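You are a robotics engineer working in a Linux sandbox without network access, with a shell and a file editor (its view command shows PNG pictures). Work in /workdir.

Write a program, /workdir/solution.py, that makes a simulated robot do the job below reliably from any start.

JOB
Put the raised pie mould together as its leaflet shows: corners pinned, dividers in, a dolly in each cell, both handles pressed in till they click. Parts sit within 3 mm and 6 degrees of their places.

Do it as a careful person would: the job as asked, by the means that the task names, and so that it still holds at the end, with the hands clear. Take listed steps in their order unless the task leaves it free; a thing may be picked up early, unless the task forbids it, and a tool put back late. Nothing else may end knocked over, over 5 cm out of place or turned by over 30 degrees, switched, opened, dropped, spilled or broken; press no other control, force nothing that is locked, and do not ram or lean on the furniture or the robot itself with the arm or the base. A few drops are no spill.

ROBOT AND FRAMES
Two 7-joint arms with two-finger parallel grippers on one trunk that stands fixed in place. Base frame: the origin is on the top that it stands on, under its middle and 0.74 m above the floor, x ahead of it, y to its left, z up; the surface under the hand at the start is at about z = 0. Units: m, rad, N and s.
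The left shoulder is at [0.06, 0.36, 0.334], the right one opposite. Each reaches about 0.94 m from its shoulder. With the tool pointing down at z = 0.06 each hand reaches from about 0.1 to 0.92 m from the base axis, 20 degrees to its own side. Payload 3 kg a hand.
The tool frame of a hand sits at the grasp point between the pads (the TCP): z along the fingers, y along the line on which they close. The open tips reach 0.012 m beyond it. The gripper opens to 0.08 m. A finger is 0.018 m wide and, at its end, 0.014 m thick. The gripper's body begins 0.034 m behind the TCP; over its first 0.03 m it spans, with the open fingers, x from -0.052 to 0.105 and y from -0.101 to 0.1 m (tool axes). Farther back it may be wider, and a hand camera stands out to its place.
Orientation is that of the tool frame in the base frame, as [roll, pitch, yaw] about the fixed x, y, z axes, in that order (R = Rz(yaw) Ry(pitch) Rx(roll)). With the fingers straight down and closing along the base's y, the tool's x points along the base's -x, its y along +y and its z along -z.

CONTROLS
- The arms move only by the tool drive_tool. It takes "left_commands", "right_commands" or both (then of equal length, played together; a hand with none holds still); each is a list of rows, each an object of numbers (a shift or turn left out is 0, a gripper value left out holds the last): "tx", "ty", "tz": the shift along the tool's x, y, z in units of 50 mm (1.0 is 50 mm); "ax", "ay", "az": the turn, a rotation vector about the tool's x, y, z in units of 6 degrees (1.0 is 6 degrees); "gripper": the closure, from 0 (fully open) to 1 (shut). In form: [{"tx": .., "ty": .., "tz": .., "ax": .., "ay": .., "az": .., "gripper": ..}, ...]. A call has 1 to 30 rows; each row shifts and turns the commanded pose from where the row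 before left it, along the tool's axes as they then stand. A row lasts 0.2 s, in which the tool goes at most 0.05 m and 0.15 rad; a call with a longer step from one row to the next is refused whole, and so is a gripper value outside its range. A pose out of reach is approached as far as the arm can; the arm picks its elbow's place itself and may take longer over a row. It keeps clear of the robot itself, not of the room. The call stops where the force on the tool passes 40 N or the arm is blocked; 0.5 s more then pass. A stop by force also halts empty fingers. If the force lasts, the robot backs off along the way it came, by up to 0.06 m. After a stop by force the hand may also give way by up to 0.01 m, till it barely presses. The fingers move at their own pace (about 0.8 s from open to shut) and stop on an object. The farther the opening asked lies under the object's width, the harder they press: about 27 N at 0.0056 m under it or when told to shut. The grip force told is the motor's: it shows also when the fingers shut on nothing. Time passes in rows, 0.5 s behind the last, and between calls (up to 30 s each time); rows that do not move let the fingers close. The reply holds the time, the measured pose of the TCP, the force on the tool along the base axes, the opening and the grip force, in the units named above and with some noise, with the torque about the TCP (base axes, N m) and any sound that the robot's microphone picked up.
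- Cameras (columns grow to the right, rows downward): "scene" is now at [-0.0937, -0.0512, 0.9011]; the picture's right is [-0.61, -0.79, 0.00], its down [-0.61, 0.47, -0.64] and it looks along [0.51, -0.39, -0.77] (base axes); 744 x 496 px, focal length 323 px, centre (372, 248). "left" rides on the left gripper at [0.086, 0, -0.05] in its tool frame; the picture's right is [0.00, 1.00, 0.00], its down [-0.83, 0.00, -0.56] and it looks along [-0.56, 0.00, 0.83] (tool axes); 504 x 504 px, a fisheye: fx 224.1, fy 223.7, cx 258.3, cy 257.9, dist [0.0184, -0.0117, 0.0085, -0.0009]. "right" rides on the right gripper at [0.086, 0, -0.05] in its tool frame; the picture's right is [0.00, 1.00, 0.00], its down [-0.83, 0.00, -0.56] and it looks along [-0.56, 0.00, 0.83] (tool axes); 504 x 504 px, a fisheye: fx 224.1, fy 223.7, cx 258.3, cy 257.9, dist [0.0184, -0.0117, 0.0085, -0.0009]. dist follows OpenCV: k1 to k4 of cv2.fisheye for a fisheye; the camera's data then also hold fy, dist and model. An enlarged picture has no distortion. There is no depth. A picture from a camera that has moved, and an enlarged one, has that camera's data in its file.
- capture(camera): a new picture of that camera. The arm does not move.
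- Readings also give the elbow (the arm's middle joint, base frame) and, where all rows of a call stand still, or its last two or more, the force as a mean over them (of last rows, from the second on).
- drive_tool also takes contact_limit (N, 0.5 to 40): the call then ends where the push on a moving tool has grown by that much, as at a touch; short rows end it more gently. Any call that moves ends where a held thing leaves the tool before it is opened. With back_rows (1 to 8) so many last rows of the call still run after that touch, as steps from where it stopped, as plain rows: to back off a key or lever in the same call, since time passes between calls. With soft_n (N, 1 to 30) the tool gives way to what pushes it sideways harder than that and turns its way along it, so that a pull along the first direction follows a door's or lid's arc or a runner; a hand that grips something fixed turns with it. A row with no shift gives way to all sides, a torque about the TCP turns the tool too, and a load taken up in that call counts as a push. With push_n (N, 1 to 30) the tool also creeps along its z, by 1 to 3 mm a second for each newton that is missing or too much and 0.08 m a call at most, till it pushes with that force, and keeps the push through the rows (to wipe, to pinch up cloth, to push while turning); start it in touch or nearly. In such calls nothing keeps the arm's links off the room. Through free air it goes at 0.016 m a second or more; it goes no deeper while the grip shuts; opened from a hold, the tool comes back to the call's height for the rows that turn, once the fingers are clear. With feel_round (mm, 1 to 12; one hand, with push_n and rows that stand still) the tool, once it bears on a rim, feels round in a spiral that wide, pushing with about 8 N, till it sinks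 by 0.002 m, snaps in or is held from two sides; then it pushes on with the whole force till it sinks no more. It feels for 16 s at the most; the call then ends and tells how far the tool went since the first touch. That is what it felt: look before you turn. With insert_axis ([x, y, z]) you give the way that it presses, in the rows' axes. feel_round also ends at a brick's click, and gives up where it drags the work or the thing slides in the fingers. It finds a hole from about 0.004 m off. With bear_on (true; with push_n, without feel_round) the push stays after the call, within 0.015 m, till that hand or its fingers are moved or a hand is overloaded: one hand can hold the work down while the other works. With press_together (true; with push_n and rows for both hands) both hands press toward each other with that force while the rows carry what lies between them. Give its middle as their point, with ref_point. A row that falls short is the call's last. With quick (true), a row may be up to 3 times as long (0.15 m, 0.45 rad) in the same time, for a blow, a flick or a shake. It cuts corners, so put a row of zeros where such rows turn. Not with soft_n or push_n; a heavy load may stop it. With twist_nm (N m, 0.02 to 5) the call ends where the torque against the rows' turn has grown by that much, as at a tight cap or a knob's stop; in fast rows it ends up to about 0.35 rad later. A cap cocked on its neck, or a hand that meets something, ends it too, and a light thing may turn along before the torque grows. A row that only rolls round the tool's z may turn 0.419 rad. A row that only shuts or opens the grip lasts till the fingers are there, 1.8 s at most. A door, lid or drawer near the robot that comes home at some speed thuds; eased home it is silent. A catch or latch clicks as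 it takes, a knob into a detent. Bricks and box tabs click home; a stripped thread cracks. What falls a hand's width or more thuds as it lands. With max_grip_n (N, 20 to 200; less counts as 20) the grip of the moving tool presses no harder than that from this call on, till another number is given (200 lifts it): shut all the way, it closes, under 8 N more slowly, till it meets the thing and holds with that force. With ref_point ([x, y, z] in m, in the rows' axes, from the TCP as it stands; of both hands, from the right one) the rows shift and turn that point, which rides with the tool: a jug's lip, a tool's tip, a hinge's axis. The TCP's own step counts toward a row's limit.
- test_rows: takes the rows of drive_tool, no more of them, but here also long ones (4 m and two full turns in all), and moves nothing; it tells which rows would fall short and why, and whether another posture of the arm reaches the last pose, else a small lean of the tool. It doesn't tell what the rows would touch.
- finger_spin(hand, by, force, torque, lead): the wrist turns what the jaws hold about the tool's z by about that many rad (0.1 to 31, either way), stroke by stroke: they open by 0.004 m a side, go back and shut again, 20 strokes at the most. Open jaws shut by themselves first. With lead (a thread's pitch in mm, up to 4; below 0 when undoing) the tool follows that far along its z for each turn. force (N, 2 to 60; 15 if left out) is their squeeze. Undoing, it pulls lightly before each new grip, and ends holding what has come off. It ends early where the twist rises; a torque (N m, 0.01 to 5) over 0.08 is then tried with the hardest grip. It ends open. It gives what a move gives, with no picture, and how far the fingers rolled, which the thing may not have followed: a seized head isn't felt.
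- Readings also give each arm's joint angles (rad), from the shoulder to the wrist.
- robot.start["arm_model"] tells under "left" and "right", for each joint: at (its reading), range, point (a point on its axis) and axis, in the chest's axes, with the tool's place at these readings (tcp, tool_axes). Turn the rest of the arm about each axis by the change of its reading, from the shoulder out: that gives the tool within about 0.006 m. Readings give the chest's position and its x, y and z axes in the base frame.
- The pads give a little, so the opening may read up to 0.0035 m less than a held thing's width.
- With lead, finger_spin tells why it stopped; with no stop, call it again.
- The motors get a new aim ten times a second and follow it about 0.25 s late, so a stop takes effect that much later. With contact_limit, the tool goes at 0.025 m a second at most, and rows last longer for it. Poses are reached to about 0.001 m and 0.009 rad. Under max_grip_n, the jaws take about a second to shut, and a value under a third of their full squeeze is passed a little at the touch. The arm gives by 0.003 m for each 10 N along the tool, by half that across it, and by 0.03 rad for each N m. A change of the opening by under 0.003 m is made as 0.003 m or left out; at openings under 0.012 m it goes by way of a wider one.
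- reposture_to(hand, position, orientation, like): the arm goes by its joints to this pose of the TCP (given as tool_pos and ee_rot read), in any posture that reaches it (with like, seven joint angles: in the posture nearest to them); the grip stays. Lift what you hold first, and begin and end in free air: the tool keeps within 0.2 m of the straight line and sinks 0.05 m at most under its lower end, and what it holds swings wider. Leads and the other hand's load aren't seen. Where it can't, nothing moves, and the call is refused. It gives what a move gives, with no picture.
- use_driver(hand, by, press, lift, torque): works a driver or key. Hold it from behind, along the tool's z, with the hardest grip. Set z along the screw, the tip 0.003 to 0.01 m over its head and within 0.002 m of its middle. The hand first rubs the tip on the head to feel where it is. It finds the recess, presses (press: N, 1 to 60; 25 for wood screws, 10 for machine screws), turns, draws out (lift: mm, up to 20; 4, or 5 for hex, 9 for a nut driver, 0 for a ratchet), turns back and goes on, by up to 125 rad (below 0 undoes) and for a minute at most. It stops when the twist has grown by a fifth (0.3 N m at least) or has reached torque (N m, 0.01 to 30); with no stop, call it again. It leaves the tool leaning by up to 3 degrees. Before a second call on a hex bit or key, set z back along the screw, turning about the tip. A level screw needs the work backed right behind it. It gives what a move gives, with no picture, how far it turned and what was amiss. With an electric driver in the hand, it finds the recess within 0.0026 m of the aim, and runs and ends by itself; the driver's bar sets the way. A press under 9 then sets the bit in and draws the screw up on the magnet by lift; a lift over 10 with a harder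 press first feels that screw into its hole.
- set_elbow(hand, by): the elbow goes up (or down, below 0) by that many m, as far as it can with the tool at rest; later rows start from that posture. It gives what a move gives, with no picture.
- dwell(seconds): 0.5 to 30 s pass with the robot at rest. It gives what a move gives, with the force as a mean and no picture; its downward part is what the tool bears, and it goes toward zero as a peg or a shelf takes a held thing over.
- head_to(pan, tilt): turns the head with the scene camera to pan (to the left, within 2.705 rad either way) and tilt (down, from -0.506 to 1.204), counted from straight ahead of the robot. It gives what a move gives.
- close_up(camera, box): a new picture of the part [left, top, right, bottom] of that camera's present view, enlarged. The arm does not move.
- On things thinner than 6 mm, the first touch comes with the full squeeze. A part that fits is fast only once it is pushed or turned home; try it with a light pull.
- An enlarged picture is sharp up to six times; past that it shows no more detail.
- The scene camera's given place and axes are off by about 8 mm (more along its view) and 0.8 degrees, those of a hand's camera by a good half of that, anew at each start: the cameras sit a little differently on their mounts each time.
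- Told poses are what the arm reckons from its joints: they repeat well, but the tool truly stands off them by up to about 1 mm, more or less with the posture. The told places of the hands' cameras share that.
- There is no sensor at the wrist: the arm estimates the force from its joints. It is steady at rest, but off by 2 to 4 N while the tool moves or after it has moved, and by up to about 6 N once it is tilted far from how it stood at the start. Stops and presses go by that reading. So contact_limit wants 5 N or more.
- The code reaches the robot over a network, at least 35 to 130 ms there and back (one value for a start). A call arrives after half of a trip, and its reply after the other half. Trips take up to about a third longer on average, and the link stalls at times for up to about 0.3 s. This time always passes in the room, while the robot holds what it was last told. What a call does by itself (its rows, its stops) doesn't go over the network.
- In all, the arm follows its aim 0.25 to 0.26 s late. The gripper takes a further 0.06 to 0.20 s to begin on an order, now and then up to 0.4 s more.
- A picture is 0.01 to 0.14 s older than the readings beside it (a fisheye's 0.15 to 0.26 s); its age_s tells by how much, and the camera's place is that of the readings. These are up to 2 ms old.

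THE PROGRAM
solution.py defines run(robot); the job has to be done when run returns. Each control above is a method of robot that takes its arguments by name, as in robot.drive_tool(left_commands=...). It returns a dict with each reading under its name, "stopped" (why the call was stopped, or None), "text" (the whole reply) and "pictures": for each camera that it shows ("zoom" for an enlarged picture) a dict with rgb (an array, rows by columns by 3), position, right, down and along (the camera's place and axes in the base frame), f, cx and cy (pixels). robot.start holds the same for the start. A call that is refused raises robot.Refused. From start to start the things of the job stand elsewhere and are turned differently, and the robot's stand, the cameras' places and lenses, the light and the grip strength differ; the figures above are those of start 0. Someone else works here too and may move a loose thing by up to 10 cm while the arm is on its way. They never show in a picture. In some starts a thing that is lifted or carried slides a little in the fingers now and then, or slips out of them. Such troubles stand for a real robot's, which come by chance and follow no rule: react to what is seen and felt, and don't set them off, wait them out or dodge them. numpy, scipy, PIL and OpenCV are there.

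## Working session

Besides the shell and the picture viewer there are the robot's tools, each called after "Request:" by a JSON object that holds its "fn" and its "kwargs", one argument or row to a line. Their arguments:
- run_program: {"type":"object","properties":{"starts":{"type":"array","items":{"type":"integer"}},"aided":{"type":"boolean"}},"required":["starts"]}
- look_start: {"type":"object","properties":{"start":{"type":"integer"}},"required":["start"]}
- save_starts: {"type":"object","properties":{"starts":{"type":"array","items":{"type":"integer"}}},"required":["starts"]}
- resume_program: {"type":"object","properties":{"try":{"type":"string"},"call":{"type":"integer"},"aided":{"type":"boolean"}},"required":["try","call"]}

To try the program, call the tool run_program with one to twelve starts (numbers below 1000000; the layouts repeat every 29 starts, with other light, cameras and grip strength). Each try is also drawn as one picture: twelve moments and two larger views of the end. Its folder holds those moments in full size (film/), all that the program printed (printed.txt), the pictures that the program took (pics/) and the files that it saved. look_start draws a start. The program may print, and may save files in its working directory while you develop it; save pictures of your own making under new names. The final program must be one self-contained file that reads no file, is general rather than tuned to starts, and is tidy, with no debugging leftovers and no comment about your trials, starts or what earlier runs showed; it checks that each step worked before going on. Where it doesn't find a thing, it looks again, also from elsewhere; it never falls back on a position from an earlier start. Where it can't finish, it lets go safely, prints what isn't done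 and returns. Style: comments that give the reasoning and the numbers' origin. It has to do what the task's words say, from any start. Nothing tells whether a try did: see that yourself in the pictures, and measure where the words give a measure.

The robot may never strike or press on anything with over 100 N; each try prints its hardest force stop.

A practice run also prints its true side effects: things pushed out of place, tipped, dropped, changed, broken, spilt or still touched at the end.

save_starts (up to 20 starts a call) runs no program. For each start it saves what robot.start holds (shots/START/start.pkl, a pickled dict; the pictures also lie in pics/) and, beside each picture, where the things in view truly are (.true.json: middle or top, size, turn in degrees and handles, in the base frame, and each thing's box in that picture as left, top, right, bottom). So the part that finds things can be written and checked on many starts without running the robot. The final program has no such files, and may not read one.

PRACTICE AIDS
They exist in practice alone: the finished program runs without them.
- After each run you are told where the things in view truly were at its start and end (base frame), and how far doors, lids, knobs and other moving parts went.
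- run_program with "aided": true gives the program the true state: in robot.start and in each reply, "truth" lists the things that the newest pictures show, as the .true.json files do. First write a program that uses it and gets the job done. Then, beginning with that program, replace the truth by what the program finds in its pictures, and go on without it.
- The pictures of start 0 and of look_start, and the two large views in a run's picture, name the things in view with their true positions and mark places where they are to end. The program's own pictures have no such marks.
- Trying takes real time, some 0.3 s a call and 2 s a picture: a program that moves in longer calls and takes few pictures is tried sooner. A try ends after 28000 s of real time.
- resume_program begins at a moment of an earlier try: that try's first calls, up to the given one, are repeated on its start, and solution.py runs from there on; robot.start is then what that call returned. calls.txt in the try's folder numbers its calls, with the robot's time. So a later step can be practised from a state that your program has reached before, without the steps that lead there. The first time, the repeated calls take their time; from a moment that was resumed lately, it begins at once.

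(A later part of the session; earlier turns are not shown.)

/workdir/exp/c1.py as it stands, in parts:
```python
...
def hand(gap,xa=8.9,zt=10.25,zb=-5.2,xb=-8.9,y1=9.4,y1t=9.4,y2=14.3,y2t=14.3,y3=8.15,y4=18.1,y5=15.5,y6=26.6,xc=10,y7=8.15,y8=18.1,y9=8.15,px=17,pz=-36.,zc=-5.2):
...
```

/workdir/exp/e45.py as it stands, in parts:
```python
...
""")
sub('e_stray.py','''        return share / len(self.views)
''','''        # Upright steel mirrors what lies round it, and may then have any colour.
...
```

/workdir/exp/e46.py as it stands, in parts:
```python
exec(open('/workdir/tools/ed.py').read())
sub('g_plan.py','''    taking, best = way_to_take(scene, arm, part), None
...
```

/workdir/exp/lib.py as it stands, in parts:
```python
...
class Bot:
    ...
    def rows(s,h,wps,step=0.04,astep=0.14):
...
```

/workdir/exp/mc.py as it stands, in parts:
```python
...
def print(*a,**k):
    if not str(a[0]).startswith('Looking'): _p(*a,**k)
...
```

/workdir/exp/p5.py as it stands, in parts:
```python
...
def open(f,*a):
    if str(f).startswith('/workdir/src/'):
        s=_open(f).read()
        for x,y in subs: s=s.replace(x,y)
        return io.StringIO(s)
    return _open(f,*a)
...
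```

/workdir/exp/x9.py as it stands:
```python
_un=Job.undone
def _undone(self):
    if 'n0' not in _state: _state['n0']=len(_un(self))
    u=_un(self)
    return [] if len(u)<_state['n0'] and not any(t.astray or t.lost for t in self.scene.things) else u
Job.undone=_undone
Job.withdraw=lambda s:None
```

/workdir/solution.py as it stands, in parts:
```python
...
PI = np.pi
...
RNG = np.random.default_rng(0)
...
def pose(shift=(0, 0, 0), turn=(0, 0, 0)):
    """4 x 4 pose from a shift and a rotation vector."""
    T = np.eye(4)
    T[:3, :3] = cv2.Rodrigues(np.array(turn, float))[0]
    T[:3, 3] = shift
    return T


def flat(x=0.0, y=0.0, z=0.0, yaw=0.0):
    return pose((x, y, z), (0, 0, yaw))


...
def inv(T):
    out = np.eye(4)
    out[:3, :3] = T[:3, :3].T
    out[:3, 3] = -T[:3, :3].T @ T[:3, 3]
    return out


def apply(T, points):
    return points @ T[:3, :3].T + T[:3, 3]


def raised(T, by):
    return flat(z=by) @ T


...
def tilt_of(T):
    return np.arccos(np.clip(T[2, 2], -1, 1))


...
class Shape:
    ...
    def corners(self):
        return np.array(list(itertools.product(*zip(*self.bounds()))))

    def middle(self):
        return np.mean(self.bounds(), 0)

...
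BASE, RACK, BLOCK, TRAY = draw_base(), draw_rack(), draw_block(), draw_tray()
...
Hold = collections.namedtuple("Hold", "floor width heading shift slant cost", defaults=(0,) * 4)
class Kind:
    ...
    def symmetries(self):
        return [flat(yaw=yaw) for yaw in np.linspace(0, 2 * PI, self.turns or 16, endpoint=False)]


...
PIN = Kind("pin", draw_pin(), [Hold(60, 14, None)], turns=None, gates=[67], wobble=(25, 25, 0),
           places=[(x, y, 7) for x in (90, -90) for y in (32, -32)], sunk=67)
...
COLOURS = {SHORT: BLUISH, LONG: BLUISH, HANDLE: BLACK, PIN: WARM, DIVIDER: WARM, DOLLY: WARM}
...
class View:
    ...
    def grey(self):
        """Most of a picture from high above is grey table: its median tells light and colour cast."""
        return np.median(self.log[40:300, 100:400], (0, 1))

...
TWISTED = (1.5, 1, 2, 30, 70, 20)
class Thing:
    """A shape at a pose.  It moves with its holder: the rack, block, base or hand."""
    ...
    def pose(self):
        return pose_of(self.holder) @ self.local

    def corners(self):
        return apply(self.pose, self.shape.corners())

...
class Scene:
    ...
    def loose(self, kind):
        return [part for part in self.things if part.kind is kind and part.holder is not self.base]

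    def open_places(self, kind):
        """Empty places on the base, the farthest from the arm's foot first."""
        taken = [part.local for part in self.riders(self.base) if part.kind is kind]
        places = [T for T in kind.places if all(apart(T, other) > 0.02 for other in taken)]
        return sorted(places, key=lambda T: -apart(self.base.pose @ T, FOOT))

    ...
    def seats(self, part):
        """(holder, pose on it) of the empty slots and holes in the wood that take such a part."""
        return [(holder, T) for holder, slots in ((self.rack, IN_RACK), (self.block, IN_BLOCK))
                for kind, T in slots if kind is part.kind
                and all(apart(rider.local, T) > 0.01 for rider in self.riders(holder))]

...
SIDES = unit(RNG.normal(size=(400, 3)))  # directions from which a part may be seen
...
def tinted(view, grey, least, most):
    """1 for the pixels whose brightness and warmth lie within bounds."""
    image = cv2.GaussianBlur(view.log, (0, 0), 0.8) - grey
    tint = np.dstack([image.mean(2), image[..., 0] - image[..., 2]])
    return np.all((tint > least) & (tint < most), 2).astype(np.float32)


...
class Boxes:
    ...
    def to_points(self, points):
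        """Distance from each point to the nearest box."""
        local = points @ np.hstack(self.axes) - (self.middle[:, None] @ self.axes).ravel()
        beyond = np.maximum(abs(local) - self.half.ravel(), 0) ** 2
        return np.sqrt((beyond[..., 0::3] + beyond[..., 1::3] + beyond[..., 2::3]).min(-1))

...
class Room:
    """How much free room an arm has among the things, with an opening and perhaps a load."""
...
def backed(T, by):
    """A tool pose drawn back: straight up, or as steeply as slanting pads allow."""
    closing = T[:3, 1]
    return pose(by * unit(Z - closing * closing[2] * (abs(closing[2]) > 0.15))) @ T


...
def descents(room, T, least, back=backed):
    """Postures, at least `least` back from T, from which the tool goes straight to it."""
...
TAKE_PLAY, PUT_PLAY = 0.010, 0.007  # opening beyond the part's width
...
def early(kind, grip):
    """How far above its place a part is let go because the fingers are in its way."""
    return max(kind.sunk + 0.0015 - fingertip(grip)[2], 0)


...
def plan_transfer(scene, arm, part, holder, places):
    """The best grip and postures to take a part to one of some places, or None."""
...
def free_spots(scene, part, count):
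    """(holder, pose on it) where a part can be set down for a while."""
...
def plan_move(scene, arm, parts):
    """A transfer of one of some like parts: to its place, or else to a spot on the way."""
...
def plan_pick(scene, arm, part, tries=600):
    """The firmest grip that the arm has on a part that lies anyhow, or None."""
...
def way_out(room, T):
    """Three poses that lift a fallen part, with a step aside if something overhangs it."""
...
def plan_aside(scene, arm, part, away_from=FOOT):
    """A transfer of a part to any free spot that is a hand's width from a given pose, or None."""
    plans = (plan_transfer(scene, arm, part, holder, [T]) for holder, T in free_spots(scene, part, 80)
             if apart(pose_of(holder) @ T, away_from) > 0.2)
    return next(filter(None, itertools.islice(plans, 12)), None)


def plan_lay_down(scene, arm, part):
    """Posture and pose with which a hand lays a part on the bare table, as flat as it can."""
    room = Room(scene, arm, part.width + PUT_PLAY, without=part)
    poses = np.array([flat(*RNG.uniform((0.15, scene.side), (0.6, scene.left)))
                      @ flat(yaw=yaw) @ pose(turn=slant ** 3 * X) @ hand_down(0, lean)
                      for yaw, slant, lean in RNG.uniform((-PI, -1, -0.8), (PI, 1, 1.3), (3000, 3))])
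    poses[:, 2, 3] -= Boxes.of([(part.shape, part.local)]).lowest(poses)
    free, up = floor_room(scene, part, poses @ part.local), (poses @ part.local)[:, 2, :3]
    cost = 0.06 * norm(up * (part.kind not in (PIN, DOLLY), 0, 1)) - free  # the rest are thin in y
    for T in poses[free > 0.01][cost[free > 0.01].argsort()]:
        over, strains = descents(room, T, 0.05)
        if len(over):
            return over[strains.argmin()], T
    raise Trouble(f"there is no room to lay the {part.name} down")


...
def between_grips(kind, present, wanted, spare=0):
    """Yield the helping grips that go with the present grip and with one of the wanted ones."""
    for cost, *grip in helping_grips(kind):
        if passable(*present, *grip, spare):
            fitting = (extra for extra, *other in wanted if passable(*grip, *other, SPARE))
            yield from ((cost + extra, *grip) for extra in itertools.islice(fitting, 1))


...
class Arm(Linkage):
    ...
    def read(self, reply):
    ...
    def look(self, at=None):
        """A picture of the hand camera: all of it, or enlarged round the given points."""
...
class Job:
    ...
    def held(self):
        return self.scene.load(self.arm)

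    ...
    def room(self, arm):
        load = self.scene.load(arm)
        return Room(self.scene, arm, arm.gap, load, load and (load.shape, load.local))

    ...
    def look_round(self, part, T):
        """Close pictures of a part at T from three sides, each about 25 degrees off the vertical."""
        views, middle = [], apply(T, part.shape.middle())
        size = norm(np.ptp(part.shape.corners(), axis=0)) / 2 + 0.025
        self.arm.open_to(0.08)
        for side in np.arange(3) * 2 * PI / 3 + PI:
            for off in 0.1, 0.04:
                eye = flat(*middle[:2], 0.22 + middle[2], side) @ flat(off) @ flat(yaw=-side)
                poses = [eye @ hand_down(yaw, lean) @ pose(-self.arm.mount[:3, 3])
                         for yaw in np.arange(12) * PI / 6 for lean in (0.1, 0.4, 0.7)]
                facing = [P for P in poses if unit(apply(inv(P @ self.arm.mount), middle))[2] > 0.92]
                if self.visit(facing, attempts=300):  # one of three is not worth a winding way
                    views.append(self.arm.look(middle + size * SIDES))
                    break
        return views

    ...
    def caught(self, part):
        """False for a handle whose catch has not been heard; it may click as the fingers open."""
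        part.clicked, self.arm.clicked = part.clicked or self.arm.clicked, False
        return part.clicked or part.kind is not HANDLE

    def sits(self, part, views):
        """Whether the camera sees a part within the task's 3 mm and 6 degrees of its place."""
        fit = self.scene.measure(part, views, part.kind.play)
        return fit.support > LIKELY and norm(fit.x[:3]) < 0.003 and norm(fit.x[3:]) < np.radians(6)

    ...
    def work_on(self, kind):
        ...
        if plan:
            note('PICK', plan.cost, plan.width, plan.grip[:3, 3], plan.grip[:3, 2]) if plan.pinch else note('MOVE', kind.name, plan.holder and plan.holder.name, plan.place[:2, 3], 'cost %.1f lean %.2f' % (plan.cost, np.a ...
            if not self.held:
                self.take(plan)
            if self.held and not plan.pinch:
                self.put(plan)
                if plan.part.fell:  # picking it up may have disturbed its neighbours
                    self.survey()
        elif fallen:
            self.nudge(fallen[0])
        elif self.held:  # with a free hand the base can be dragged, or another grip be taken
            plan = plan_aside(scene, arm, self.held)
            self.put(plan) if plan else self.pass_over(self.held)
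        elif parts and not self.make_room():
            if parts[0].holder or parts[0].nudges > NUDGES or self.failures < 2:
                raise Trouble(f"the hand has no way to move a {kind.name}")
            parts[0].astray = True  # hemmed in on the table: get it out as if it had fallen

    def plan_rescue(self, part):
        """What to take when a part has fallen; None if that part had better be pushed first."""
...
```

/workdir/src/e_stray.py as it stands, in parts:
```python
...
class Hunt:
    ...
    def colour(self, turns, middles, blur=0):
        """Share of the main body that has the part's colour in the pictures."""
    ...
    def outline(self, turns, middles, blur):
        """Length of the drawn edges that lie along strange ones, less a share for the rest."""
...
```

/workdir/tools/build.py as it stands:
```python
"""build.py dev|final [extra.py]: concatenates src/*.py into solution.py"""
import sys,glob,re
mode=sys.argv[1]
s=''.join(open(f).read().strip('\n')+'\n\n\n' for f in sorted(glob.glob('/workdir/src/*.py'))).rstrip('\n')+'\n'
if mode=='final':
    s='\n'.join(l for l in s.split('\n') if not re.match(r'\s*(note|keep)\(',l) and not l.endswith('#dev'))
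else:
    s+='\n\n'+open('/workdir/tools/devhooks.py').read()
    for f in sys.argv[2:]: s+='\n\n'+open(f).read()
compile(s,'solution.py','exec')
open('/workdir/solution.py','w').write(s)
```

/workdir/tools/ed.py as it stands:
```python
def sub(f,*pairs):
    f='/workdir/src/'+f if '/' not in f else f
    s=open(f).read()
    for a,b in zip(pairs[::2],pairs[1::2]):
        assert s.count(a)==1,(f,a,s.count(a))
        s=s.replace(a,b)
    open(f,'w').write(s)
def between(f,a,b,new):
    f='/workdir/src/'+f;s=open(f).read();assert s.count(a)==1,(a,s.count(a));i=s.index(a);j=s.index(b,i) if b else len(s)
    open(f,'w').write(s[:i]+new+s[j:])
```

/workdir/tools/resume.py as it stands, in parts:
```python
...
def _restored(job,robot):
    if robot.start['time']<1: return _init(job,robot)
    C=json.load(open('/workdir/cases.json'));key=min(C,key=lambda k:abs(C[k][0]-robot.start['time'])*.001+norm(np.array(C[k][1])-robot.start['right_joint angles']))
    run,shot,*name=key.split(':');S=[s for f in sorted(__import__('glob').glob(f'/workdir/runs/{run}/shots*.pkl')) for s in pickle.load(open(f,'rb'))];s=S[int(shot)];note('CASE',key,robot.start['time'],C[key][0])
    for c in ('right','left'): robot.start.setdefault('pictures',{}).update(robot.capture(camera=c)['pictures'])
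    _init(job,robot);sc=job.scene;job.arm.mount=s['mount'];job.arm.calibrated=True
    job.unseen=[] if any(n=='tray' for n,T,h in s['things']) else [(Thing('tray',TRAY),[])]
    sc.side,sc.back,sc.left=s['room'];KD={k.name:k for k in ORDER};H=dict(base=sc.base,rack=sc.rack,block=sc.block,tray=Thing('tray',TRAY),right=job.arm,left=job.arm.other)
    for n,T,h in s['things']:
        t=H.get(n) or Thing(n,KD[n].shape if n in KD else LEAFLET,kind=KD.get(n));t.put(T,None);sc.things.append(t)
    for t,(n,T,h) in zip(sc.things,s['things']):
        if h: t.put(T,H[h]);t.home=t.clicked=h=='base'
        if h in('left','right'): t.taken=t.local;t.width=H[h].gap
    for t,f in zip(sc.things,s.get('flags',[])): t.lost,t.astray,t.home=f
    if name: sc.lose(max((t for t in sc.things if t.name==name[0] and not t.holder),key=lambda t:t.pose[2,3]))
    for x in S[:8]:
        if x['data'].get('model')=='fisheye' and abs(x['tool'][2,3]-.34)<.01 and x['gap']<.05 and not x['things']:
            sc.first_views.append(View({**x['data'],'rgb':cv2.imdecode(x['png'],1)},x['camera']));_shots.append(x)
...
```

Request:
{"fn": "resume_program", "kwargs": {
  "try": "059_start211",
  "call": 439
}}

```text
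start 211: the program ran to its end; ended at 823 s after 13 calls; force stops 0; side effects: mould handle is still touched; picture: runs/060_start211/film.png
truly, at the start (base frame, m): mould base middle [0.277, -0.462, 0.007], turned -5.0 degrees; long mould wall middle [0.286, -0.164, 0.044], turned -77.0 degrees; short mould wall middle [0.215, -0.123, 0.044], turned -77.0 degrees; copper divider middle [0.157, -0.136, 0.048], turned -77.0 degrees; long mould wall middle [0.345, -0.15, 0.044], turned -77.0 degrees; short mould wall middle [0.24, -0.232, 0.044], turned -77.0 degrees; copper divider middle [0.182, -0.245, 0.048], turned -77.0 degrees; corner pin middle [0.424, -0.619, 0.048], turned -78.0 degrees; corner pin middle [0.432, -0.661, 0.048], turned -78.0 degrees; corner pin middle [0.469, -0.608, 0.048], turned -78.0 degrees; corner pin middle [0.477, -0.651, 0.048], turned -78.0 degrees; pie dolly middle [0.447, -0.326, 0.045], turned -96.0 degrees; pie dolly middle [0.187, -0.609, 0.045], turned 44.0 degrees; pie dolly middle [0.298, -0.665, 0.045], turned 15.0 degrees; mould handle middle [0.376, -0.608, 0.043], turned 12.0 degrees; mould handle middle [0.393, -0.689, 0.043], turned 12.0 degrees
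truly, at the end (base frame, m): mould base middle [0.377, -0.515, 0.007], turned 12.0 degrees; long mould wall middle [0.371, -0.484, 0.04], turned 12.0 degrees; short mould wall middle [0.465, -0.497, 0.04], turned 101.0 degrees; copper divider middle [0.405, -0.509, 0.053], turned 102.0 degrees; long mould wall middle [0.383, -0.546, 0.04], turned -168.0 degrees; short mould wall middle [0.289, -0.533, 0.04], turned 101.0 degrees; copper divider middle [0.348, -0.521, 0.053], turned 101.0 degrees; corner pin middle [0.459, -0.466, 0.049], turned -40.0 degrees; corner pin middle [0.282, -0.502, 0.049], turned -101.0 degrees; corner pin middle [0.472, -0.527, 0.049], turned -28.0 degrees; corner pin middle [0.295, -0.564, 0.049], turned -147.0 degrees; pie dolly middle [0.433, -0.503, 0.059], turned -79.0 degrees; pie dolly middle [0.376, -0.515, 0.059], turned 102.0 degrees; pie dolly middle [0.319, -0.527, 0.059], turned 12.0 degrees; mould handle middle [0.494, -0.491, 0.025], turned 12.0 degrees; mould handle middle [0.431, -0.6, 0.319], turned 0.0 degrees
^
  File "solution.py", line 1504, in __call__
       ^^^^^^^^^^^^^^^^^^^^^
TypeError: unhashable type: 'numpy.ndarray'
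```

```bash
cd /workdir && sed -i 's/t.width=H\[h\].gap/t.width=round(float(H[h].gap)+.0004,3)/' tools/resume.py && python tools/build.py dev tools/resume.py exp/x9.py
```

```text
(no output)
```

Request:
{"fn": "resume_program", "kwargs": {
  "try": "059_start211",
  "call": 439
}}

```text
start 211: the program ran to its end; ended at 864 s after 38 calls; force stops 0; side effects: none; picture: runs/061_start211/film.png
truly, at the start (base frame, m): mould base middle [0.277, -0.462, 0.007], turned -5.0 degrees; long mould wall middle [0.286, -0.164, 0.044], turned -77.0 degrees; short mould wall middle [0.215, -0.123, 0.044], turned -77.0 degrees; copper divider middle [0.157, -0.136, 0.048], turned -77.0 degrees; long mould wall middle [0.345, -0.15, 0.044], turned -77.0 degrees; short mould wall middle [0.24, -0.232, 0.044], turned -77.0 degrees; copper divider middle [0.182, -0.245, 0.048], turned -77.0 degrees; corner pin middle [0.424, -0.619, 0.048], turned -78.0 degrees; corner pin middle [0.432, -0.661, 0.048], turned -78.0 degrees; corner pin middle [0.469, -0.608, 0.048], turned -78.0 degrees; corner pin middle [0.477, -0.651, 0.048], turned -78.0 degrees; pie dolly middle [0.447, -0.326, 0.045], turned -96.0 degrees; pie dolly middle [0.187, -0.609, 0.045], turned 44.0 degrees; pie dolly middle [0.298, -0.665, 0.045], turned 15.0 degrees; mould handle middle [0.376, -0.608, 0.043], turned 12.0 degrees; mould handle middle [0.393, -0.689, 0.043], turned 12.0 degrees
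truly, at the end (base frame, m): mould base middle [0.376, -0.516, 0.007], turned 12.0 degrees; long mould wall middle [0.37, -0.484, 0.04], turned 12.0 degrees; short mould wall middle [0.465, -0.497, 0.04], turned 102.0 degrees; copper divider middle [0.405, -0.51, 0.053], turned 102.0 degrees; long mould wall middle [0.383, -0.546, 0.04], turned -168.0 degrees; short mould wall middle [0.289, -0.534, 0.04], turned 102.0 degrees; copper divider middle [0.348, -0.522, 0.053], turned 102.0 degrees; corner pin middle [0.458, -0.466, 0.049], turned -40.0 degrees; corner pin middle [0.282, -0.503, 0.049], turned -101.0 degrees; corner pin middle [0.472, -0.528, 0.049], turned -28.0 degrees; corner pin middle [0.295, -0.565, 0.049], turned -146.0 degrees; pie dolly middle [0.433, -0.504, 0.059], turned -79.0 degrees; pie dolly middle [0.376, -0.516, 0.059], turned 102.0 degrees; pie dolly middle [0.319, -0.528, 0.059], turned 12.0 degrees; mould handle middle [0.494, -0.491, 0.025], turned 12.0 degrees; mould handle middle [0.259, -0.54, 0.025], turned -168.0 degrees
The mould is together: every part is in its place and both handles have clicked.
```

```bash
cd /workdir && ls -d runs/06* ; grep -v route runs/061_start211/log.txt | cut -c1-150 | head -60
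```

```text
runs/060_start211
runs/061_start211
[0] CASE 059_start211:102 803.2 811.6
[5] off posture [-0.015  0.041  0.038  0.016 -0.06   0.029  0.102] 0.017104162799289266
[9]    fit leaflet  [-0.7 -0.9  0.   0.4  0.1 -1.6] sup 0.92 0.92 n 203
[9]    fit leaflet  [-0.3 -1.4  0.2  0.   0.  -2.2] sup 0.91 0.93 n 135
[9]    fit base  [-1.3  0.1  0.7 -0.1 -0.4 -2.1] sup 0.48 0.49 n 1395
[9]    fit rack  [-2.1  1.8  1.   0.5  0.3  3.2] sup 0.84 0.85 n 558
[9]    fit tray  [-0.4 -1.1  0.1  0.2  0.  -1.8] sup 0.88 0.90 n 189
[9]    fit block  [-1.8  0.2  0.5 -0.2 -0.   4.2] sup 0.59 0.60 n 239
[10]    fit handle held [-0.3  0.5  0.7 -0.1  0.   0.5] sup 0.66 0.66 n 147
[10]    fit handle held [  1.1   0.1   2.2 -25.5  75.2  -3.4] sup 0.70 0.71 n 147
[10]    fit handle held [ -2.   -0.3   1.  -24.2 138.6   0.4] sup 0.68 0.71 n 242
[10]    fit handle held [  0.1   3.3  -0.6 -86.9  40.5   4.5] sup 0.56 0.56 n 227
[10]    fit handle held [-0.4  0.5  0.9 37.3 42.9 -3. ] sup 0.81 0.88 n 224
[10]    fit handle held [  0.4  -4.7  -0.9 145.2 -15.6   3.4] sup 0.27 0.30 n 246
[10]    fit handle held [   0.2   -2.7    2.3 -194.5   13.    -1.6] sup 0.29 0.33 n 238
[10]    fit handle held [   0.    -4.    -2.3 -145.8   68.1  -21.1] sup 0.68 0.69 n 226
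[10]    fit handle held [ -0.3  -1.2  -0.9 -62.5  16.   10.7] sup 0.76 0.76 n 224
[10]    fit handle held [  1.1  -0.3   2.6 -46.7  68.1 -11.3] sup 0.63 0.63 n 219
[10]    fit handle held [-0.2  0.1  0.4  1.  19.2 -2.7] sup 0.64 0.64 n 220
[10]    fit handle held [  1.    2.2   1.4 100.1  86.9   6.2] sup 0.76 0.77 n 224
[10]    fit handle held [-0.1 -0.   0.   0.   4.2 -0. ] sup 0.76 0.77 n 224
[10]    fit handle held [ 2.3 -1.   0.1 74.7 -3.8  4.3] sup 0.37 0.38 n 234
[10]    fit handle held [  -1.2    1.3   -2.3 -140.2   32.4    7.1] sup 0.43 0.46 n 175
[10] HOLD handle [-3.996  0.261  3.279] [-0.046  0.05  -0.069] 0.81 129 same 0.66 53
[10] MOVE handle base [-0.12  0.  ] cost 3.6 lean 0.94 [-0.4 -0.2 -0.1  2.2 -0.2  1.4 -0.4] [ 0.6 -0.9 -2.5  2.7 -2.4 -0.3 -2.8] t 820.8
[11]    fit handle held [-0.5 -1.  -2.7 -0.8  2.3 -1.2] sup 0.75 0.82 n 224
[11]    fit handle held [-0.4 -0.9 -3.9 -1.2  3.7  0.6] sup 0.74 0.81 n 223
[11]    fit handle held [ -0.5  -0.9  -3.4 -25.9   4.1  -1.2] sup 0.75 0.82 n 224
[12]    fit base  [ 3.3 -0.4 -0.3  0.7 -2.9  1.3] sup 0.55 0.55 n 1824
[13]    fit handle held [-0.  -1.  -1.8 -1.1  3.3  0.8] sup 0.70 0.77 n 224
[13]    fit handle held [-0.   0.5 10.5 -0.7  1.  -1.6] sup 0.83 0.84 n 226
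[13]    fit handle held [ -0.   -0.7  -1.6 -39.8   3.    0.1] sup 0.72 0.79 n 225
[13]    fit base alone [-0.4 -0.1  0.4  0.4  0.4 -1.6] sup 0.59 0.59 n 404
[13]       miss [-0.4 -0.5 -0.9] lag [-0.4 -0.4] [1. 4. 1.] [-2.1  0.2  5.1]
[13]    binds 11.385976234922243 [-1.6  1.3 -1.3]
[13]    binds 11.297136528335669 [-0.6  2.4  0.1]
[13] FEEL time: 852.6                   right joints allow a turn about the tool's z of: [1.047, -1.222] the right tool went since the first touch: [-
[13] STOP stopped in row 2 (right hand): it sank and bears again, or is held from two sides; the commanded pose is now the measured one [0.4 2.4 0. ] 
[13]    seat [ 0.269 -0.715  2.582] [0.1 1.7 0.6]
[13]    press 0.0503 [-0.5  0.5  5.3] False
[13]    press 0.0502 [-0.4 -0.2 11.9] False
[13]    press 0.05 [ 0.2 -0.7 17.7] False
[13]    press 0.0496 [ 0.1 -1.4 23. ] False
[13] HEARD heard: snap 858.8
[13]    press 0.0478 [-2.2  2.3 24.3] True
[14]    fit handle  [-1.3  0.2  0.1 -0.1 -0.   5.9] sup 0.83 0.86 n 161
[14] cpu 10.469501163
```

```bash
cd /workdir && python tools/build.py final && wc solution.py && awk 'length>104{print FILENAME": "FNR": "length}' solution.py | wc -l; awk 'length>100' solution.py | wc -l; python -m pyflakes solution.py 2>&1 | head; grep -nE "note|keep\(|_state|#dev" solution.py | head; cat src/a_head.py
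```

```text
  2910  18330 140981 solution.py
7
39
python3.13: No module named pyflakes
"""Put the raised pie mould together in the order of its leaflet.

The hand camera finds and measures every thing by fitting its drawn edges to the
pictures.  A small planner picks a grasp and an arm posture for each part, because the
kit lies close to the arm's own foot and to a wall.  Lengths are in metres, except in
the drawings of the parts, which are in millimetres.
"""
import collections
import contextlib
import copy
import functools
import itertools
import re

import cv2
import numpy as np
from scipy.linalg import eigvalsh
from scipy.ndimage import gaussian_filter, map_coordinates, maximum_filter1d
from scipy.spatial import ConvexHull
from scipy.spatial.distance import cdist
from scipy.spatial.transform import Rotation

MM = 0.001
PI = np.pi
X, Y, Z = np.eye(3)
RNG = np.random.default_rng(0)


class Trouble(Exception):
    """A step did not work; the text says what was seen or felt."""


# ----------------------------------------------------------------------------- poses

def pose(shift=(0, 0, 0), turn=(0, 0, 0)):
    """4 x 4 pose from a shift and a rotation vector."""
    T = np.eye(4)
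    T[:3, :3] = cv2.Rodrigues(np.array(turn, float))[0]
    T[:3, 3] = shift
    return T


def flat(x=0.0, y=0.0, z=0.0, yaw=0.0):
    return pose((x, y, z), (0, 0, yaw))


def moved(x):
    return pose(x[:3], x[3:6])


def inv(T):
    out = np.eye(4)
    out[:3, :3] = T[:3, :3].T
    out[:3, 3] = -T[:3, :3].T @ T[:3, 3]
    return out


def apply(T, points):
    return points @ T[:3, :3].T + T[:3, 3]


def raised(T, by):
    return flat(z=by) @ T


def turn_of(T):
    return Rotation.from_matrix(T[:3, :3]).as_rotvec()


def yaw_of(T):
    return np.arctan2(T[1, 0], T[0, 0])


def tilt_of(T):
    return np.arccos(np.clip(T[2, 2], -1, 1))


def upright(T, height=0.0):
    """The pose without its tilt; the point at that height on its axis stays put."""
    return flat(*(T @ flat(z=height))[:3, 3], yaw_of(T)) @ flat(z=-height)


def on_table(T):
    return flat(*T[:2, 3], 0, yaw_of(T))


def norm(v):
    return np.sqrt((np.asarray(v) ** 2).sum(-1))


def unit(v):
    return v / np.maximum(norm(v), 1e-12)[..., None]


def apart(A, B):
    return norm(A[:3, 3] - B[:3, 3])


def wrap(angle, period=2 * PI):
    return (angle + period / 2) % period - period / 2


def hand_down(yaw, lean=0.0):
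    """Tool pointing down with its camera side heading to yaw; lean > 0 lifts the camera."""
    return flat(yaw=yaw) @ pose(turn=(PI, 0, 0)) @ pose(turn=(0, lean, 0))
```

```bash
cd /workdir && awk 'length>100{print FNR": "$0}' solution.py
```

```text
431:             [Hold(42, 4), Hold(48, 4), Hold(42, 4, 0, 45), Hold(42, 4, 0, -45), Hold(58, 4, cost=7)],
503:         """Most of a picture from high above is grey table: its median tells light and colour cast."""
588:         J, reach, contrast, _ = (a[np.searchsorted(say, np.linspace(0, say[-1], 400))] for a in data)
812:         self.base, self.rack, self.block = map(Thing, ("base", "rack", "block"), (BASE, RACK, BLOCK))
883:         for holder, seat in self.seats(part) + [(self.base, P) for P in self.open_places(part.kind)]:
996:     """For each of the SIDES: 40 points on the edges seen from it, their directions, their length."""
1061:         self.tints = [tinted(view, scene.first_views[0].grey(), *COLOURS[part.kind]) for view in views]
1067:         points, share = (self.core - self.part.shape.middle()) @ turns.swapaxes(1, 2) + middles[:, None], 0
1086:         return self.outline(turns, middles, blur) * np.sqrt(self.colour(turns, middles, blur) + 0.01)
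1128:             edges = edges * cv2.dilate(tint, np.ones((5, 5)))  # only where strange edges bound its colour
1141:             turns = Rotation.from_rotvec(shake[:, 3:] * (6, 6, 2) / size).as_matrix() @ turns[parents]
1513: Plan = collections.namedtuple("Plan", "cost part grip width over_part holder place over_place pinch",
1706:         """Grow a tree from each end towards random postures till they meet; None if they never do."""
1765:         if skew and not kind.turns:  # round: its x is towards the hand, and the pads may be off centre
1824:         return backed(T, height), flat(*step) @ backed(T, height + 0.004), flat(*step) @ backed(T, 0.04)
1839:     plans = (plan_transfer(scene, arm, part, holder, [T]) for holder, T in free_spots(scene, part, 80)
1849:                       for yaw, slant, lean in RNG.uniform((-PI, -1, -0.8), (PI, 1, 1.3), (3000, 3))])
1888:             if off_the_table or room.large.to_points(world).min() == 0 or too_far and not thing.kind:
2003:         costs = (detour + putting(raised(T @ turn @ grip, early(kind, grip)), width)[1].min(initial=np.inf)
2005:         rows += [(extra + cost, grip, width) for cost in itertools.islice(filter(np.isfinite, costs), 1)]
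2010:     """(cost, pose, posture) in which an arm holds its part out and can draw back, the best first."""
2026:     options = [(cost + 20, *grip, True) for cost, *grip in between_grips(part.kind, present, wanted)]
2035:             over, more = descents(Room(scene, other, width + TAKE_PLAY, part), T @ grip, 0.09, drawn)
2096:                 row = np.r_[shift @ pose(turn=turn * i / count)[:3, :3] / 0.05, turn / np.radians(6)]
2172:         for spread in ((5, 5, 8, 8, 8, 8), (1, 1, 2, 8, 8, 8)):  # the task's figures, in mm and mrad
2355:         holders = [scene.rack, scene.block] + [scene.base] * bool(scene.loose(PIN))  # then it is firm
2365:         """Close pictures of a part at T from three sides, each about 25 degrees off the vertical."""
2374:                 facing = [P for P in poses if unit(apply(inv(P @ self.arm.mount), middle))[2] > 0.92]
2432:         guesses += [hand.tool @ pose(turn=swing * Y) @ part.local for swing in (-0.3, -0.15, 0.15, 0.3)]
2454:         grasped = part.shape.bounds()[1][2] - fingertip(inv(part.local))[2]  # further, and it is out
2456:         others = fit((1.5, 0.6, 2.2, roll, 12, 6), starts=slides), fit(TWISTED, starts=[np.eye(4)] * 3)
2523:         out = way_out(self.room(arm), arm.aim) if fallen else [backed(arm.aim, 0.028)]  # of a 26 mm hole
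2689:             if in_base and part.kind is HANDLE:  # if it has slid, only the click tells that it is in
2706:             part.home = self.caught(part) and not short and self.sits(part, [arm.look(part.corners())])
2832:         plan = not in_vain and self.plan_rescue(fallen[0]) if fallen else plan_move(scene, arm, parts)
2853:         plan = tilt_of(part.pose) < 0.5 and plan_move(scene, arm, [part]) or plan_pick(scene, arm, part)
2860:             plan = plan_move(scene, arm, [other for other in scene.loose(part.kind) if not other.astray])
2881:             if kind in towing and [part.astray for part in self.scene.loose(kind)] == [False] and not self.held:
2891:             plan = self.held and not self.held.astray and plan_aside(self.scene, self.arm, self.held)
```

```bash
cd /workdir && for r in 428,433 585,590 810,814 880,887 1058,1072 1083,1087 1125,1130 1138,1143; do sed -n ${r}p solution.py; echo ...; done; cat tools/build.py
```

```text
             [Hold(42, 4), Hold(48, 4), Hold(42, 47.3, 90, cost=3)], turns=2, gates=[8],
             wobble=(30, 3, 15), places=[(90, 0, 6, 90), (-90, 0, 6, 90)])
LONG = Kind("long wall", draw_long_wall(),
            [Hold(42, 4), Hold(48, 4), Hold(42, 4, 0, 45), Hold(42, 4, 0, -45), Hold(58, 4, cost=7)],
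            turns=1, gates=[32, 8], wobble=(30, 2, 8), places=[(0, 32, 6, 0), (0, -32, 6, 180)])
PIN = Kind("pin", draw_pin(), [Hold(60, 14, None)], turns=None, gates=[67], wobble=(25, 25, 0),
...
        # The few edges across a thin plate get as much say as the many along it.
        run = data[3]
        say = np.cumsum((run @ np.linalg.inv(run.T @ run + 8 * np.eye(2)) * run).sum(1))
        J, reach, contrast, _ = (a[np.searchsorted(say, np.linspace(0, say[-1], 400))] for a in data)
        half = self.TAPS // 2
        crest = contrast / (maximum_filter1d(contrast, 5, axis=1) + 1e-9)
...
    def __init__(self):
        self.things = []
        self.base, self.rack, self.block = map(Thing, ("base", "rack", "block"), (BASE, RACK, BLOCK))
        self.side = UNSEEN  # y of the table's right edge; the room's wall stands just beyond it
        self.back = 1.0   # x of the wall behind the table
...

    def seat_at(self, part, T):
        """(holder, pose) of the empty slot or place in which a part at T stands, or None."""
        for holder, seat in self.seats(part) + [(self.base, P) for P in self.open_places(part.kind)]:
            off = inv(holder.pose @ seat) @ T
            askew = wrap(yaw_of(off), 2 * PI / part.kind.turns) if part.kind.turns else 0
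            if norm(off[:3, 3]) < 0.005 and max(abs(askew), tilt_of(off)) < 0.12:
                return holder, holder.pose @ seat
...
    def __init__(self, scene, part, views):
        self.scene, self.part, self.views = scene, part, views
        self.edges = [strange_edges(scene, view) for view in views]
        self.tints = [tinted(view, scene.first_views[0].grey(), *COLOURS[part.kind]) for view in views]
        low, high = max(part.shape.boxes, key=lambda box: np.prod(box[1] - box[0]))
        self.core = low + (high - low) * np.array(list(itertools.product((0.25, 0.75), repeat=3)))

    def colour(self, turns, middles, blur=0):
        """Share of the main body that has the part's colour in the pictures."""
        points, share = (self.core - self.part.shape.middle()) @ turns.swapaxes(1, 2) + middles[:, None], 0
        for view, tint in zip(self.views, self.tints):
            tint = cv2.dilate(tint, np.ones((2 * round(blur / pixel_size(view) / 2) + 1,) * 2))
            share += sampled(tint, view.pixels(apply(inv(view.camera), points))).mean(1)
        # Upright steel mirrors what lies round it, and may then have any colour.
        mirrors = 0.5 * (1 - turns[:, 2, 1] ** 2) * (self.part.kind in (SHORT, LONG))
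...
        return not (likely and scene.could_rest(self.part, T) or scene.seat_at(self.part, T))

    def score(self, turns, middles, blur):
        return self.outline(turns, middles, blur) * np.sqrt(self.colour(turns, middles, blur) + 0.01)

...
        spots = np.c_[spots, self.scene.ground(np.c_[spots, np.zeros(len(spots))])]
        busy, size = 0, norm(np.ptp(self.part.shape.corners(), axis=0))
        for view, edges, tint in zip(self.views, self.edges, self.tints):
            edges = edges * cv2.dilate(tint, np.ones((5, 5)))  # only where strange edges bound its colour
            uv = view.pixels(apply(inv(view.camera), spots + (0, 0, 0.01)))
            crowd = cv2.GaussianBlur(abs(edges), (0, 0), size / 4 / pixel_size(view))
...
            parents = np.tile(kept, 40)
            shake = RNG.normal(size=(len(parents), 6)) * RNG.uniform(0, blur, (len(parents), 1))
            shake[:len(kept)] = 0
            turns = Rotation.from_rotvec(shake[:, 3:] * (6, 6, 2) / size).as_matrix() @ turns[parents]
            middles, score = middles[parents] + shake[:, :3], score[kept]
        poses = np.tile(np.eye(4), (len(score), 1, 1))
...
"""build.py dev|final [extra.py]: concatenates src/*.py into solution.py"""
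import sys,glob,re
mode=sys.argv[1]
s=''.join(open(f).read().strip('\n')+'\n\n\n' for f in sorted(glob.glob('/workdir/src/*.py'))).rstrip('\n')+'\n'
if mode=='final':
    s='\n'.join(l for l in s.split('\n') if not re.match(r'\s*(note|keep)\(',l) and not l.endswith('#dev'))
else:
    s+='\n\n'+open('/workdir/tools/devhooks.py').read()
    for f in sys.argv[2:]: s+='\n\n'+open(f).read()
compile(s,'solution.py','exec')
open('/workdir/solution.py','w').write(s)
```

```bash
cd /workdir && cp -r src bak/src_061 && cat > /tmp/e4.py <<'E'
import glob
F={f:open(f).read() for f in glob.glob('/workdir/src/*.py')}
def r(a,b):
    hit=[f for f in F if a in F[f]]
    assert len(hit)==1 and F[hit[0]].count(a)==1,(a,hit)
    F[hit[0]]=F[hit[0]].replace(a,b)
r('''Hold(42, 4, 0, -45), Hold(58, 4, cost=7)],
            turns=1, gates=[32, 8], wobble=(30, 2, 8), places=''','''Hold(42, 4, 0, -45),
             Hold(58, 4, cost=7)], turns=1, gates=[32, 8],
            wobble=(30, 2, 8), places=''')
r('Most of a picture from high above is grey table: its median tells light and colour cast.','Most of a view from high above is grey table: its median tells light and colour cast.')
r('''        J, reach, contrast, _ = (a[np.searchsorted(say, np.linspace(0, say[-1], 400))] for a in data)
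''','''        chosen = np.searchsorted(say, np.linspace(0, say[-1], 400))
        J, reach, contrast, _ = (a[chosen] for a in data)
''')
r('''        self.base, self.rack, self.block = map(Thing, ("base", "rack", "block"), (BASE, RACK, BLOCK))
''','''        self.base = Thing("base", BASE)
        self.rack, self.block = Thing("rack", RACK), Thing("block", BLOCK)
''')
r('''        for holder, seat in self.seats(part) + [(self.base, P) for P in self.open_places(part.kind)]:
''','''        places = [(self.base, P) for P in self.open_places(part.kind)]
        for holder, seat in self.seats(part) + places:
''')
r('For each of the SIDES: 40 points on the edges seen from it, their directions, their length.','For each of the SIDES: 40 points on the edges seen from it, their directions and length.')
r('''        self.tints = [tinted(view, scene.first_views[0].grey(), *COLOURS[part.kind]) for view in views]
''','''        grey = scene.first_views[0].grey()
        self.tints = [tinted(view, grey, *COLOURS[part.kind]) for view in views]
''')
r('''        points, share = (self.core - self.part.shape.middle()) @ turns.swapaxes(1, 2) + middles[:, None], 0
''','''        points = (self.core - self.part.shape.middle()) @ turns.swapaxes(1, 2) + middles[:, None]
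        share = 0
''')
r('''# only where strange edges bound its colour''','''# only those that bound its colour''')
r('''            turns = Rotation.from_rotvec(shake[:, 3:] * (6, 6, 2) / size).as_matrix() @ turns[parents]
''','''            twists = Rotation.from_rotvec(shake[:, 3:] * (6, 6, 2) / size)
            turns = twists.as_matrix() @ turns[parents]
''')
r('''Plan = collections.namedtuple("Plan", "cost part grip width over_part holder place over_place pinch",
                              defaults=(None, None, None, False))''','''Plan = collections.namedtuple(
    "Plan", "cost part grip width over_part holder place over_place pinch",
    defaults=(None, None, None, False))''')
r('Grow a tree from each end towards random postures till they meet; None if they never do.','Grow a tree from each end towards random postures till they meet; None if they don\'t.')
r('# round: its x is towards the hand, and the pads may be off centre','# round: its x faces the hand; the pads may be off centre')
r('''        return backed(T, height), flat(*step) @ backed(T, height + 0.004), flat(*step) @ backed(T, 0.04)
''','''        aside = flat(*step) @ T
        return backed(T, height), backed(aside, height + 0.004), backed(aside, 0.04)
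''')
r('''    plans = (plan_transfer(scene, arm, part, holder, [T]) for holder, T in free_spots(scene, part, 80)
''','''    plans = (plan_transfer(scene, arm, part, holder, [T])
             for holder, T in free_spots(scene, part, 80)
''')
r('''    poses = np.array([flat(*RNG.uniform((0.15, scene.side), (0.6, scene.left)))
''','''    angles = RNG.uniform((-PI, -1, -0.8), (PI, 1, 1.3), (3000, 3))
    poses = np.array([flat(*RNG.uniform((0.15, scene.side), (0.6, scene.left)))
''')
r('''for yaw, slant, lean in RNG.uniform((-PI, -1, -0.8), (PI, 1, 1.3), (3000, 3))])''','''for yaw, slant, lean in angles])''')
r('''            if off_the_table or room.large.to_points(world).min() == 0 or too_far and not thing.kind:
''','''            at_a_wall = room.large.to_points(world).min() == 0
            if off_the_table or at_a_wall or too_far and not thing.kind:
''')
r('''        costs = (detour + putting(raised(T @ turn @ grip, early(kind, grip)), width)[1].min(initial=np.inf)
                 for detour, T in goals for turn in kind.symmetries())
        rows += [(extra + cost, grip, width) for cost in itertools.islice(filter(np.isfinite, costs), 1)]
''','''        for (detour, T), turn in itertools.product(goals, kind.symmetries()):
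            over, cost = putting(raised(T @ turn @ grip, early(kind, grip)), width)
            if len(over):
                rows.append((extra + detour + cost.min(), grip, width))
                break
''')
r('(cost, pose, posture) in which an arm holds its part out and can draw back, the best first.','(cost, pose, posture) in which an arm holds its part out and can draw back, best first.')
r('''    options = [(cost + 20, *grip, True) for cost, *grip in between_grips(part.kind, present, wanted)]
''','''    options = [(cost + 20, *grip, True)
               for cost, *grip in between_grips(part.kind, present, wanted)]
''')
r('''            over, more = descents(Room(scene, other, width + TAKE_PLAY, part), T @ grip, 0.09, drawn)
''','''            room = Room(scene, other, width + TAKE_PLAY, part)
            over, more = descents(room, T @ grip, 0.09, drawn)
''')
r("# the task's figures, in mm and mrad","# the task's figures: mm, mrad")
r('''        holders = [scene.rack, scene.block] + [scene.base] * bool(scene.loose(PIN))  # then it is firm
''','''        # Once it is pinned, the mould is firm.
        holders = [scene.rack, scene.block] + [scene.base] * bool(scene.loose(PIN))
''')
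r('Close pictures of a part at T from three sides, each about 25 degrees off the vertical.','Close pictures of a part at T from three sides, some 25 degrees off the vertical.')
r('''        views, middle = [], apply(T, part.shape.middle())
''','''        views, middle, mount = [], apply(T, part.shape.middle()), self.arm.mount
''')
r('pose(-self.arm.mount[:3, 3])','pose(-mount[:3, 3])')
r('inv(P @ self.arm.mount)','inv(P @ mount)')
r('''        guesses += [hand.tool @ pose(turn=swing * Y) @ part.local for swing in (-0.3, -0.15, 0.15, 0.3)]
''','''        guesses += [hand.tool @ pose(turn=swing * Y) @ part.local
                    for swing in (-0.3, -0.15, 0.15, 0.3)]
''')
r('''  # further, and it is out''','''  # most it can slide''')
r('''        others = fit((1.5, 0.6, 2.2, roll, 12, 6), starts=slides), fit(TWISTED, starts=[np.eye(4)] * 3)
''','''        others = (fit((1.5, 0.6, 2.2, roll, 12, 6), starts=slides),
                  fit(TWISTED, starts=[np.eye(4)] * 3))
''')
r('''        out = way_out(self.room(arm), arm.aim) if fallen else [backed(arm.aim, 0.028)]  # of a 26 mm hole
''','''        # The deepest holes, those of the pins in their block, have 26 mm.
        out = way_out(self.room(arm), arm.aim) if fallen else [backed(arm.aim, 0.028)]
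''')
r('# if it has slid, only the click tells that it is in','# if it has slid, only the click shows it is in')
r('''            part.home = self.caught(part) and not short and self.sits(part, [arm.look(part.corners())])
''','''            part.home = (self.caught(part) and not short
                         and self.sits(part, [arm.look(part.corners())]))
''')
r('''        plan = not in_vain and self.plan_rescue(fallen[0]) if fallen else plan_move(scene, arm, parts)
''','''        if fallen:
            plan = None if in_vain else self.plan_rescue(fallen[0])
        else:
            plan = plan_move(scene, arm, parts)
''')
r('''        plan = tilt_of(part.pose) < 0.5 and plan_move(scene, arm, [part]) or plan_pick(scene, arm, part)
''','''        standing = tilt_of(part.pose) < 0.5
        plan = standing and plan_move(scene, arm, [part]) or plan_pick(scene, arm, part)
''')
r('''            plan = plan_move(scene, arm, [other for other in scene.loose(part.kind) if not other.astray])
''','''            fellows = [other for other in scene.loose(part.kind) if not other.astray]
            plan = plan_move(scene, arm, fellows)
''')
r('''            if kind in towing and [part.astray for part in self.scene.loose(kind)] == [False] and not self.held:
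''','''            one_waits = [part.astray for part in self.scene.loose(kind)] == [False]
            if kind in towing and one_waits and not self.held:
''')
r('''            plan = self.held and not self.held.astray and plan_aside(self.scene, self.arm, self.held)
''','''            part = self.held
            plan = part and not part.astray and plan_aside(self.scene, self.arm, part)
''')
for f,s in F.items(): open(f,'w').write(s)
E
python /tmp/e4.py && python tools/build.py final && awk 'length>100{print FNR": "$0}' solution.py; cat > /tmp/un.py <<'E'
import ast,re,builtins,symtable
s=open('/workdir/solution.py').read();t=ast.parse(s)
names=[n.name for n in ast.walk(t) if isinstance(n,(ast.FunctionDef,ast.ClassDef))]+[n.id for n in ast.walk(t) if isinstance(n,ast.Name) and isinstance(n.ctx,ast.Store)]+[n.attr for n in ast.walk(t) if isinstance(n,ast.Attribute) and isinstance(n.ctx,ast.Store)]
print('unused',[n for n in set(names) if len(re.findall(r'\b'+n+r'\b',s))<2])
g={};exec(s,g)
def walk(tb):
    for y in tb.get_symbols():
        if y.is_global() and y.is_referenced() and y.get_name() not in g and not hasattr(builtins,y.get_name()): print('undefined',tb.get_name(),y.get_name())
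    for c in tb.get_children(): walk(c)
walk(symtable.symtable(s,'s','exec'))
print(re.findall(r'.*\b(?:trial|start \d|tries showed|earlier run|practice).*',s))
E
python /tmp/un.py; python tools/build.py dev
```

```text
1092:         return self.outline(turns, middles, blur) * np.sqrt(self.colour(turns, middles, blur) + 0.01)
2112:                 row = np.r_[shift @ pose(turn=turn * i / count)[:3, :3] / 0.05, turn / np.radians(6)]
unused ['__call__']
undefined top x
undefined top y
undefined top frame
undefined top n
undefined top radius
undefined top a
undefined top b
[]
```

```bash
cd /workdir && grep -n "def top" src/*.py; cat > /tmp/e5.py <<'E'
exec(open('/workdir/tools/ed.py').read())
sub('e_stray.py','''        return self.outline(turns, middles, blur) * np.sqrt(self.colour(turns, middles, blur) + 0.01)
''','''        colour = self.colour(turns, middles, blur)
        return self.outline(turns, middles, blur) * np.sqrt(colour + 0.01)
''')
sub('h_robot.py','''                row = np.r_[shift @ pose(turn=turn * i / count)[:3, :3] / 0.05, turn / np.radians(6)]
                rows.append(dict(zip(("tx", "ty", "tz", "ax", "ay", "az"), (row / count).tolist())))
''','''                axes = pose(turn=turn * i / count)[:3, :3]
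                row = np.r_[shift @ axes / 0.05, turn / np.radians(6)] / count
                rows.append(dict(zip(("tx", "ty", "tz", "ax", "ay", "az"), row.tolist())))
''')
E
python /tmp/e5.py && python tools/build.py dev && cp -r src bak/src_062 && (OMP_NUM_THREADS=1 nice python exp/mc.py 33 116 2>&1 | cut -c1-200 > /tmp/mc1.txt &) ; sleep 1
```

```text
(no output)
```

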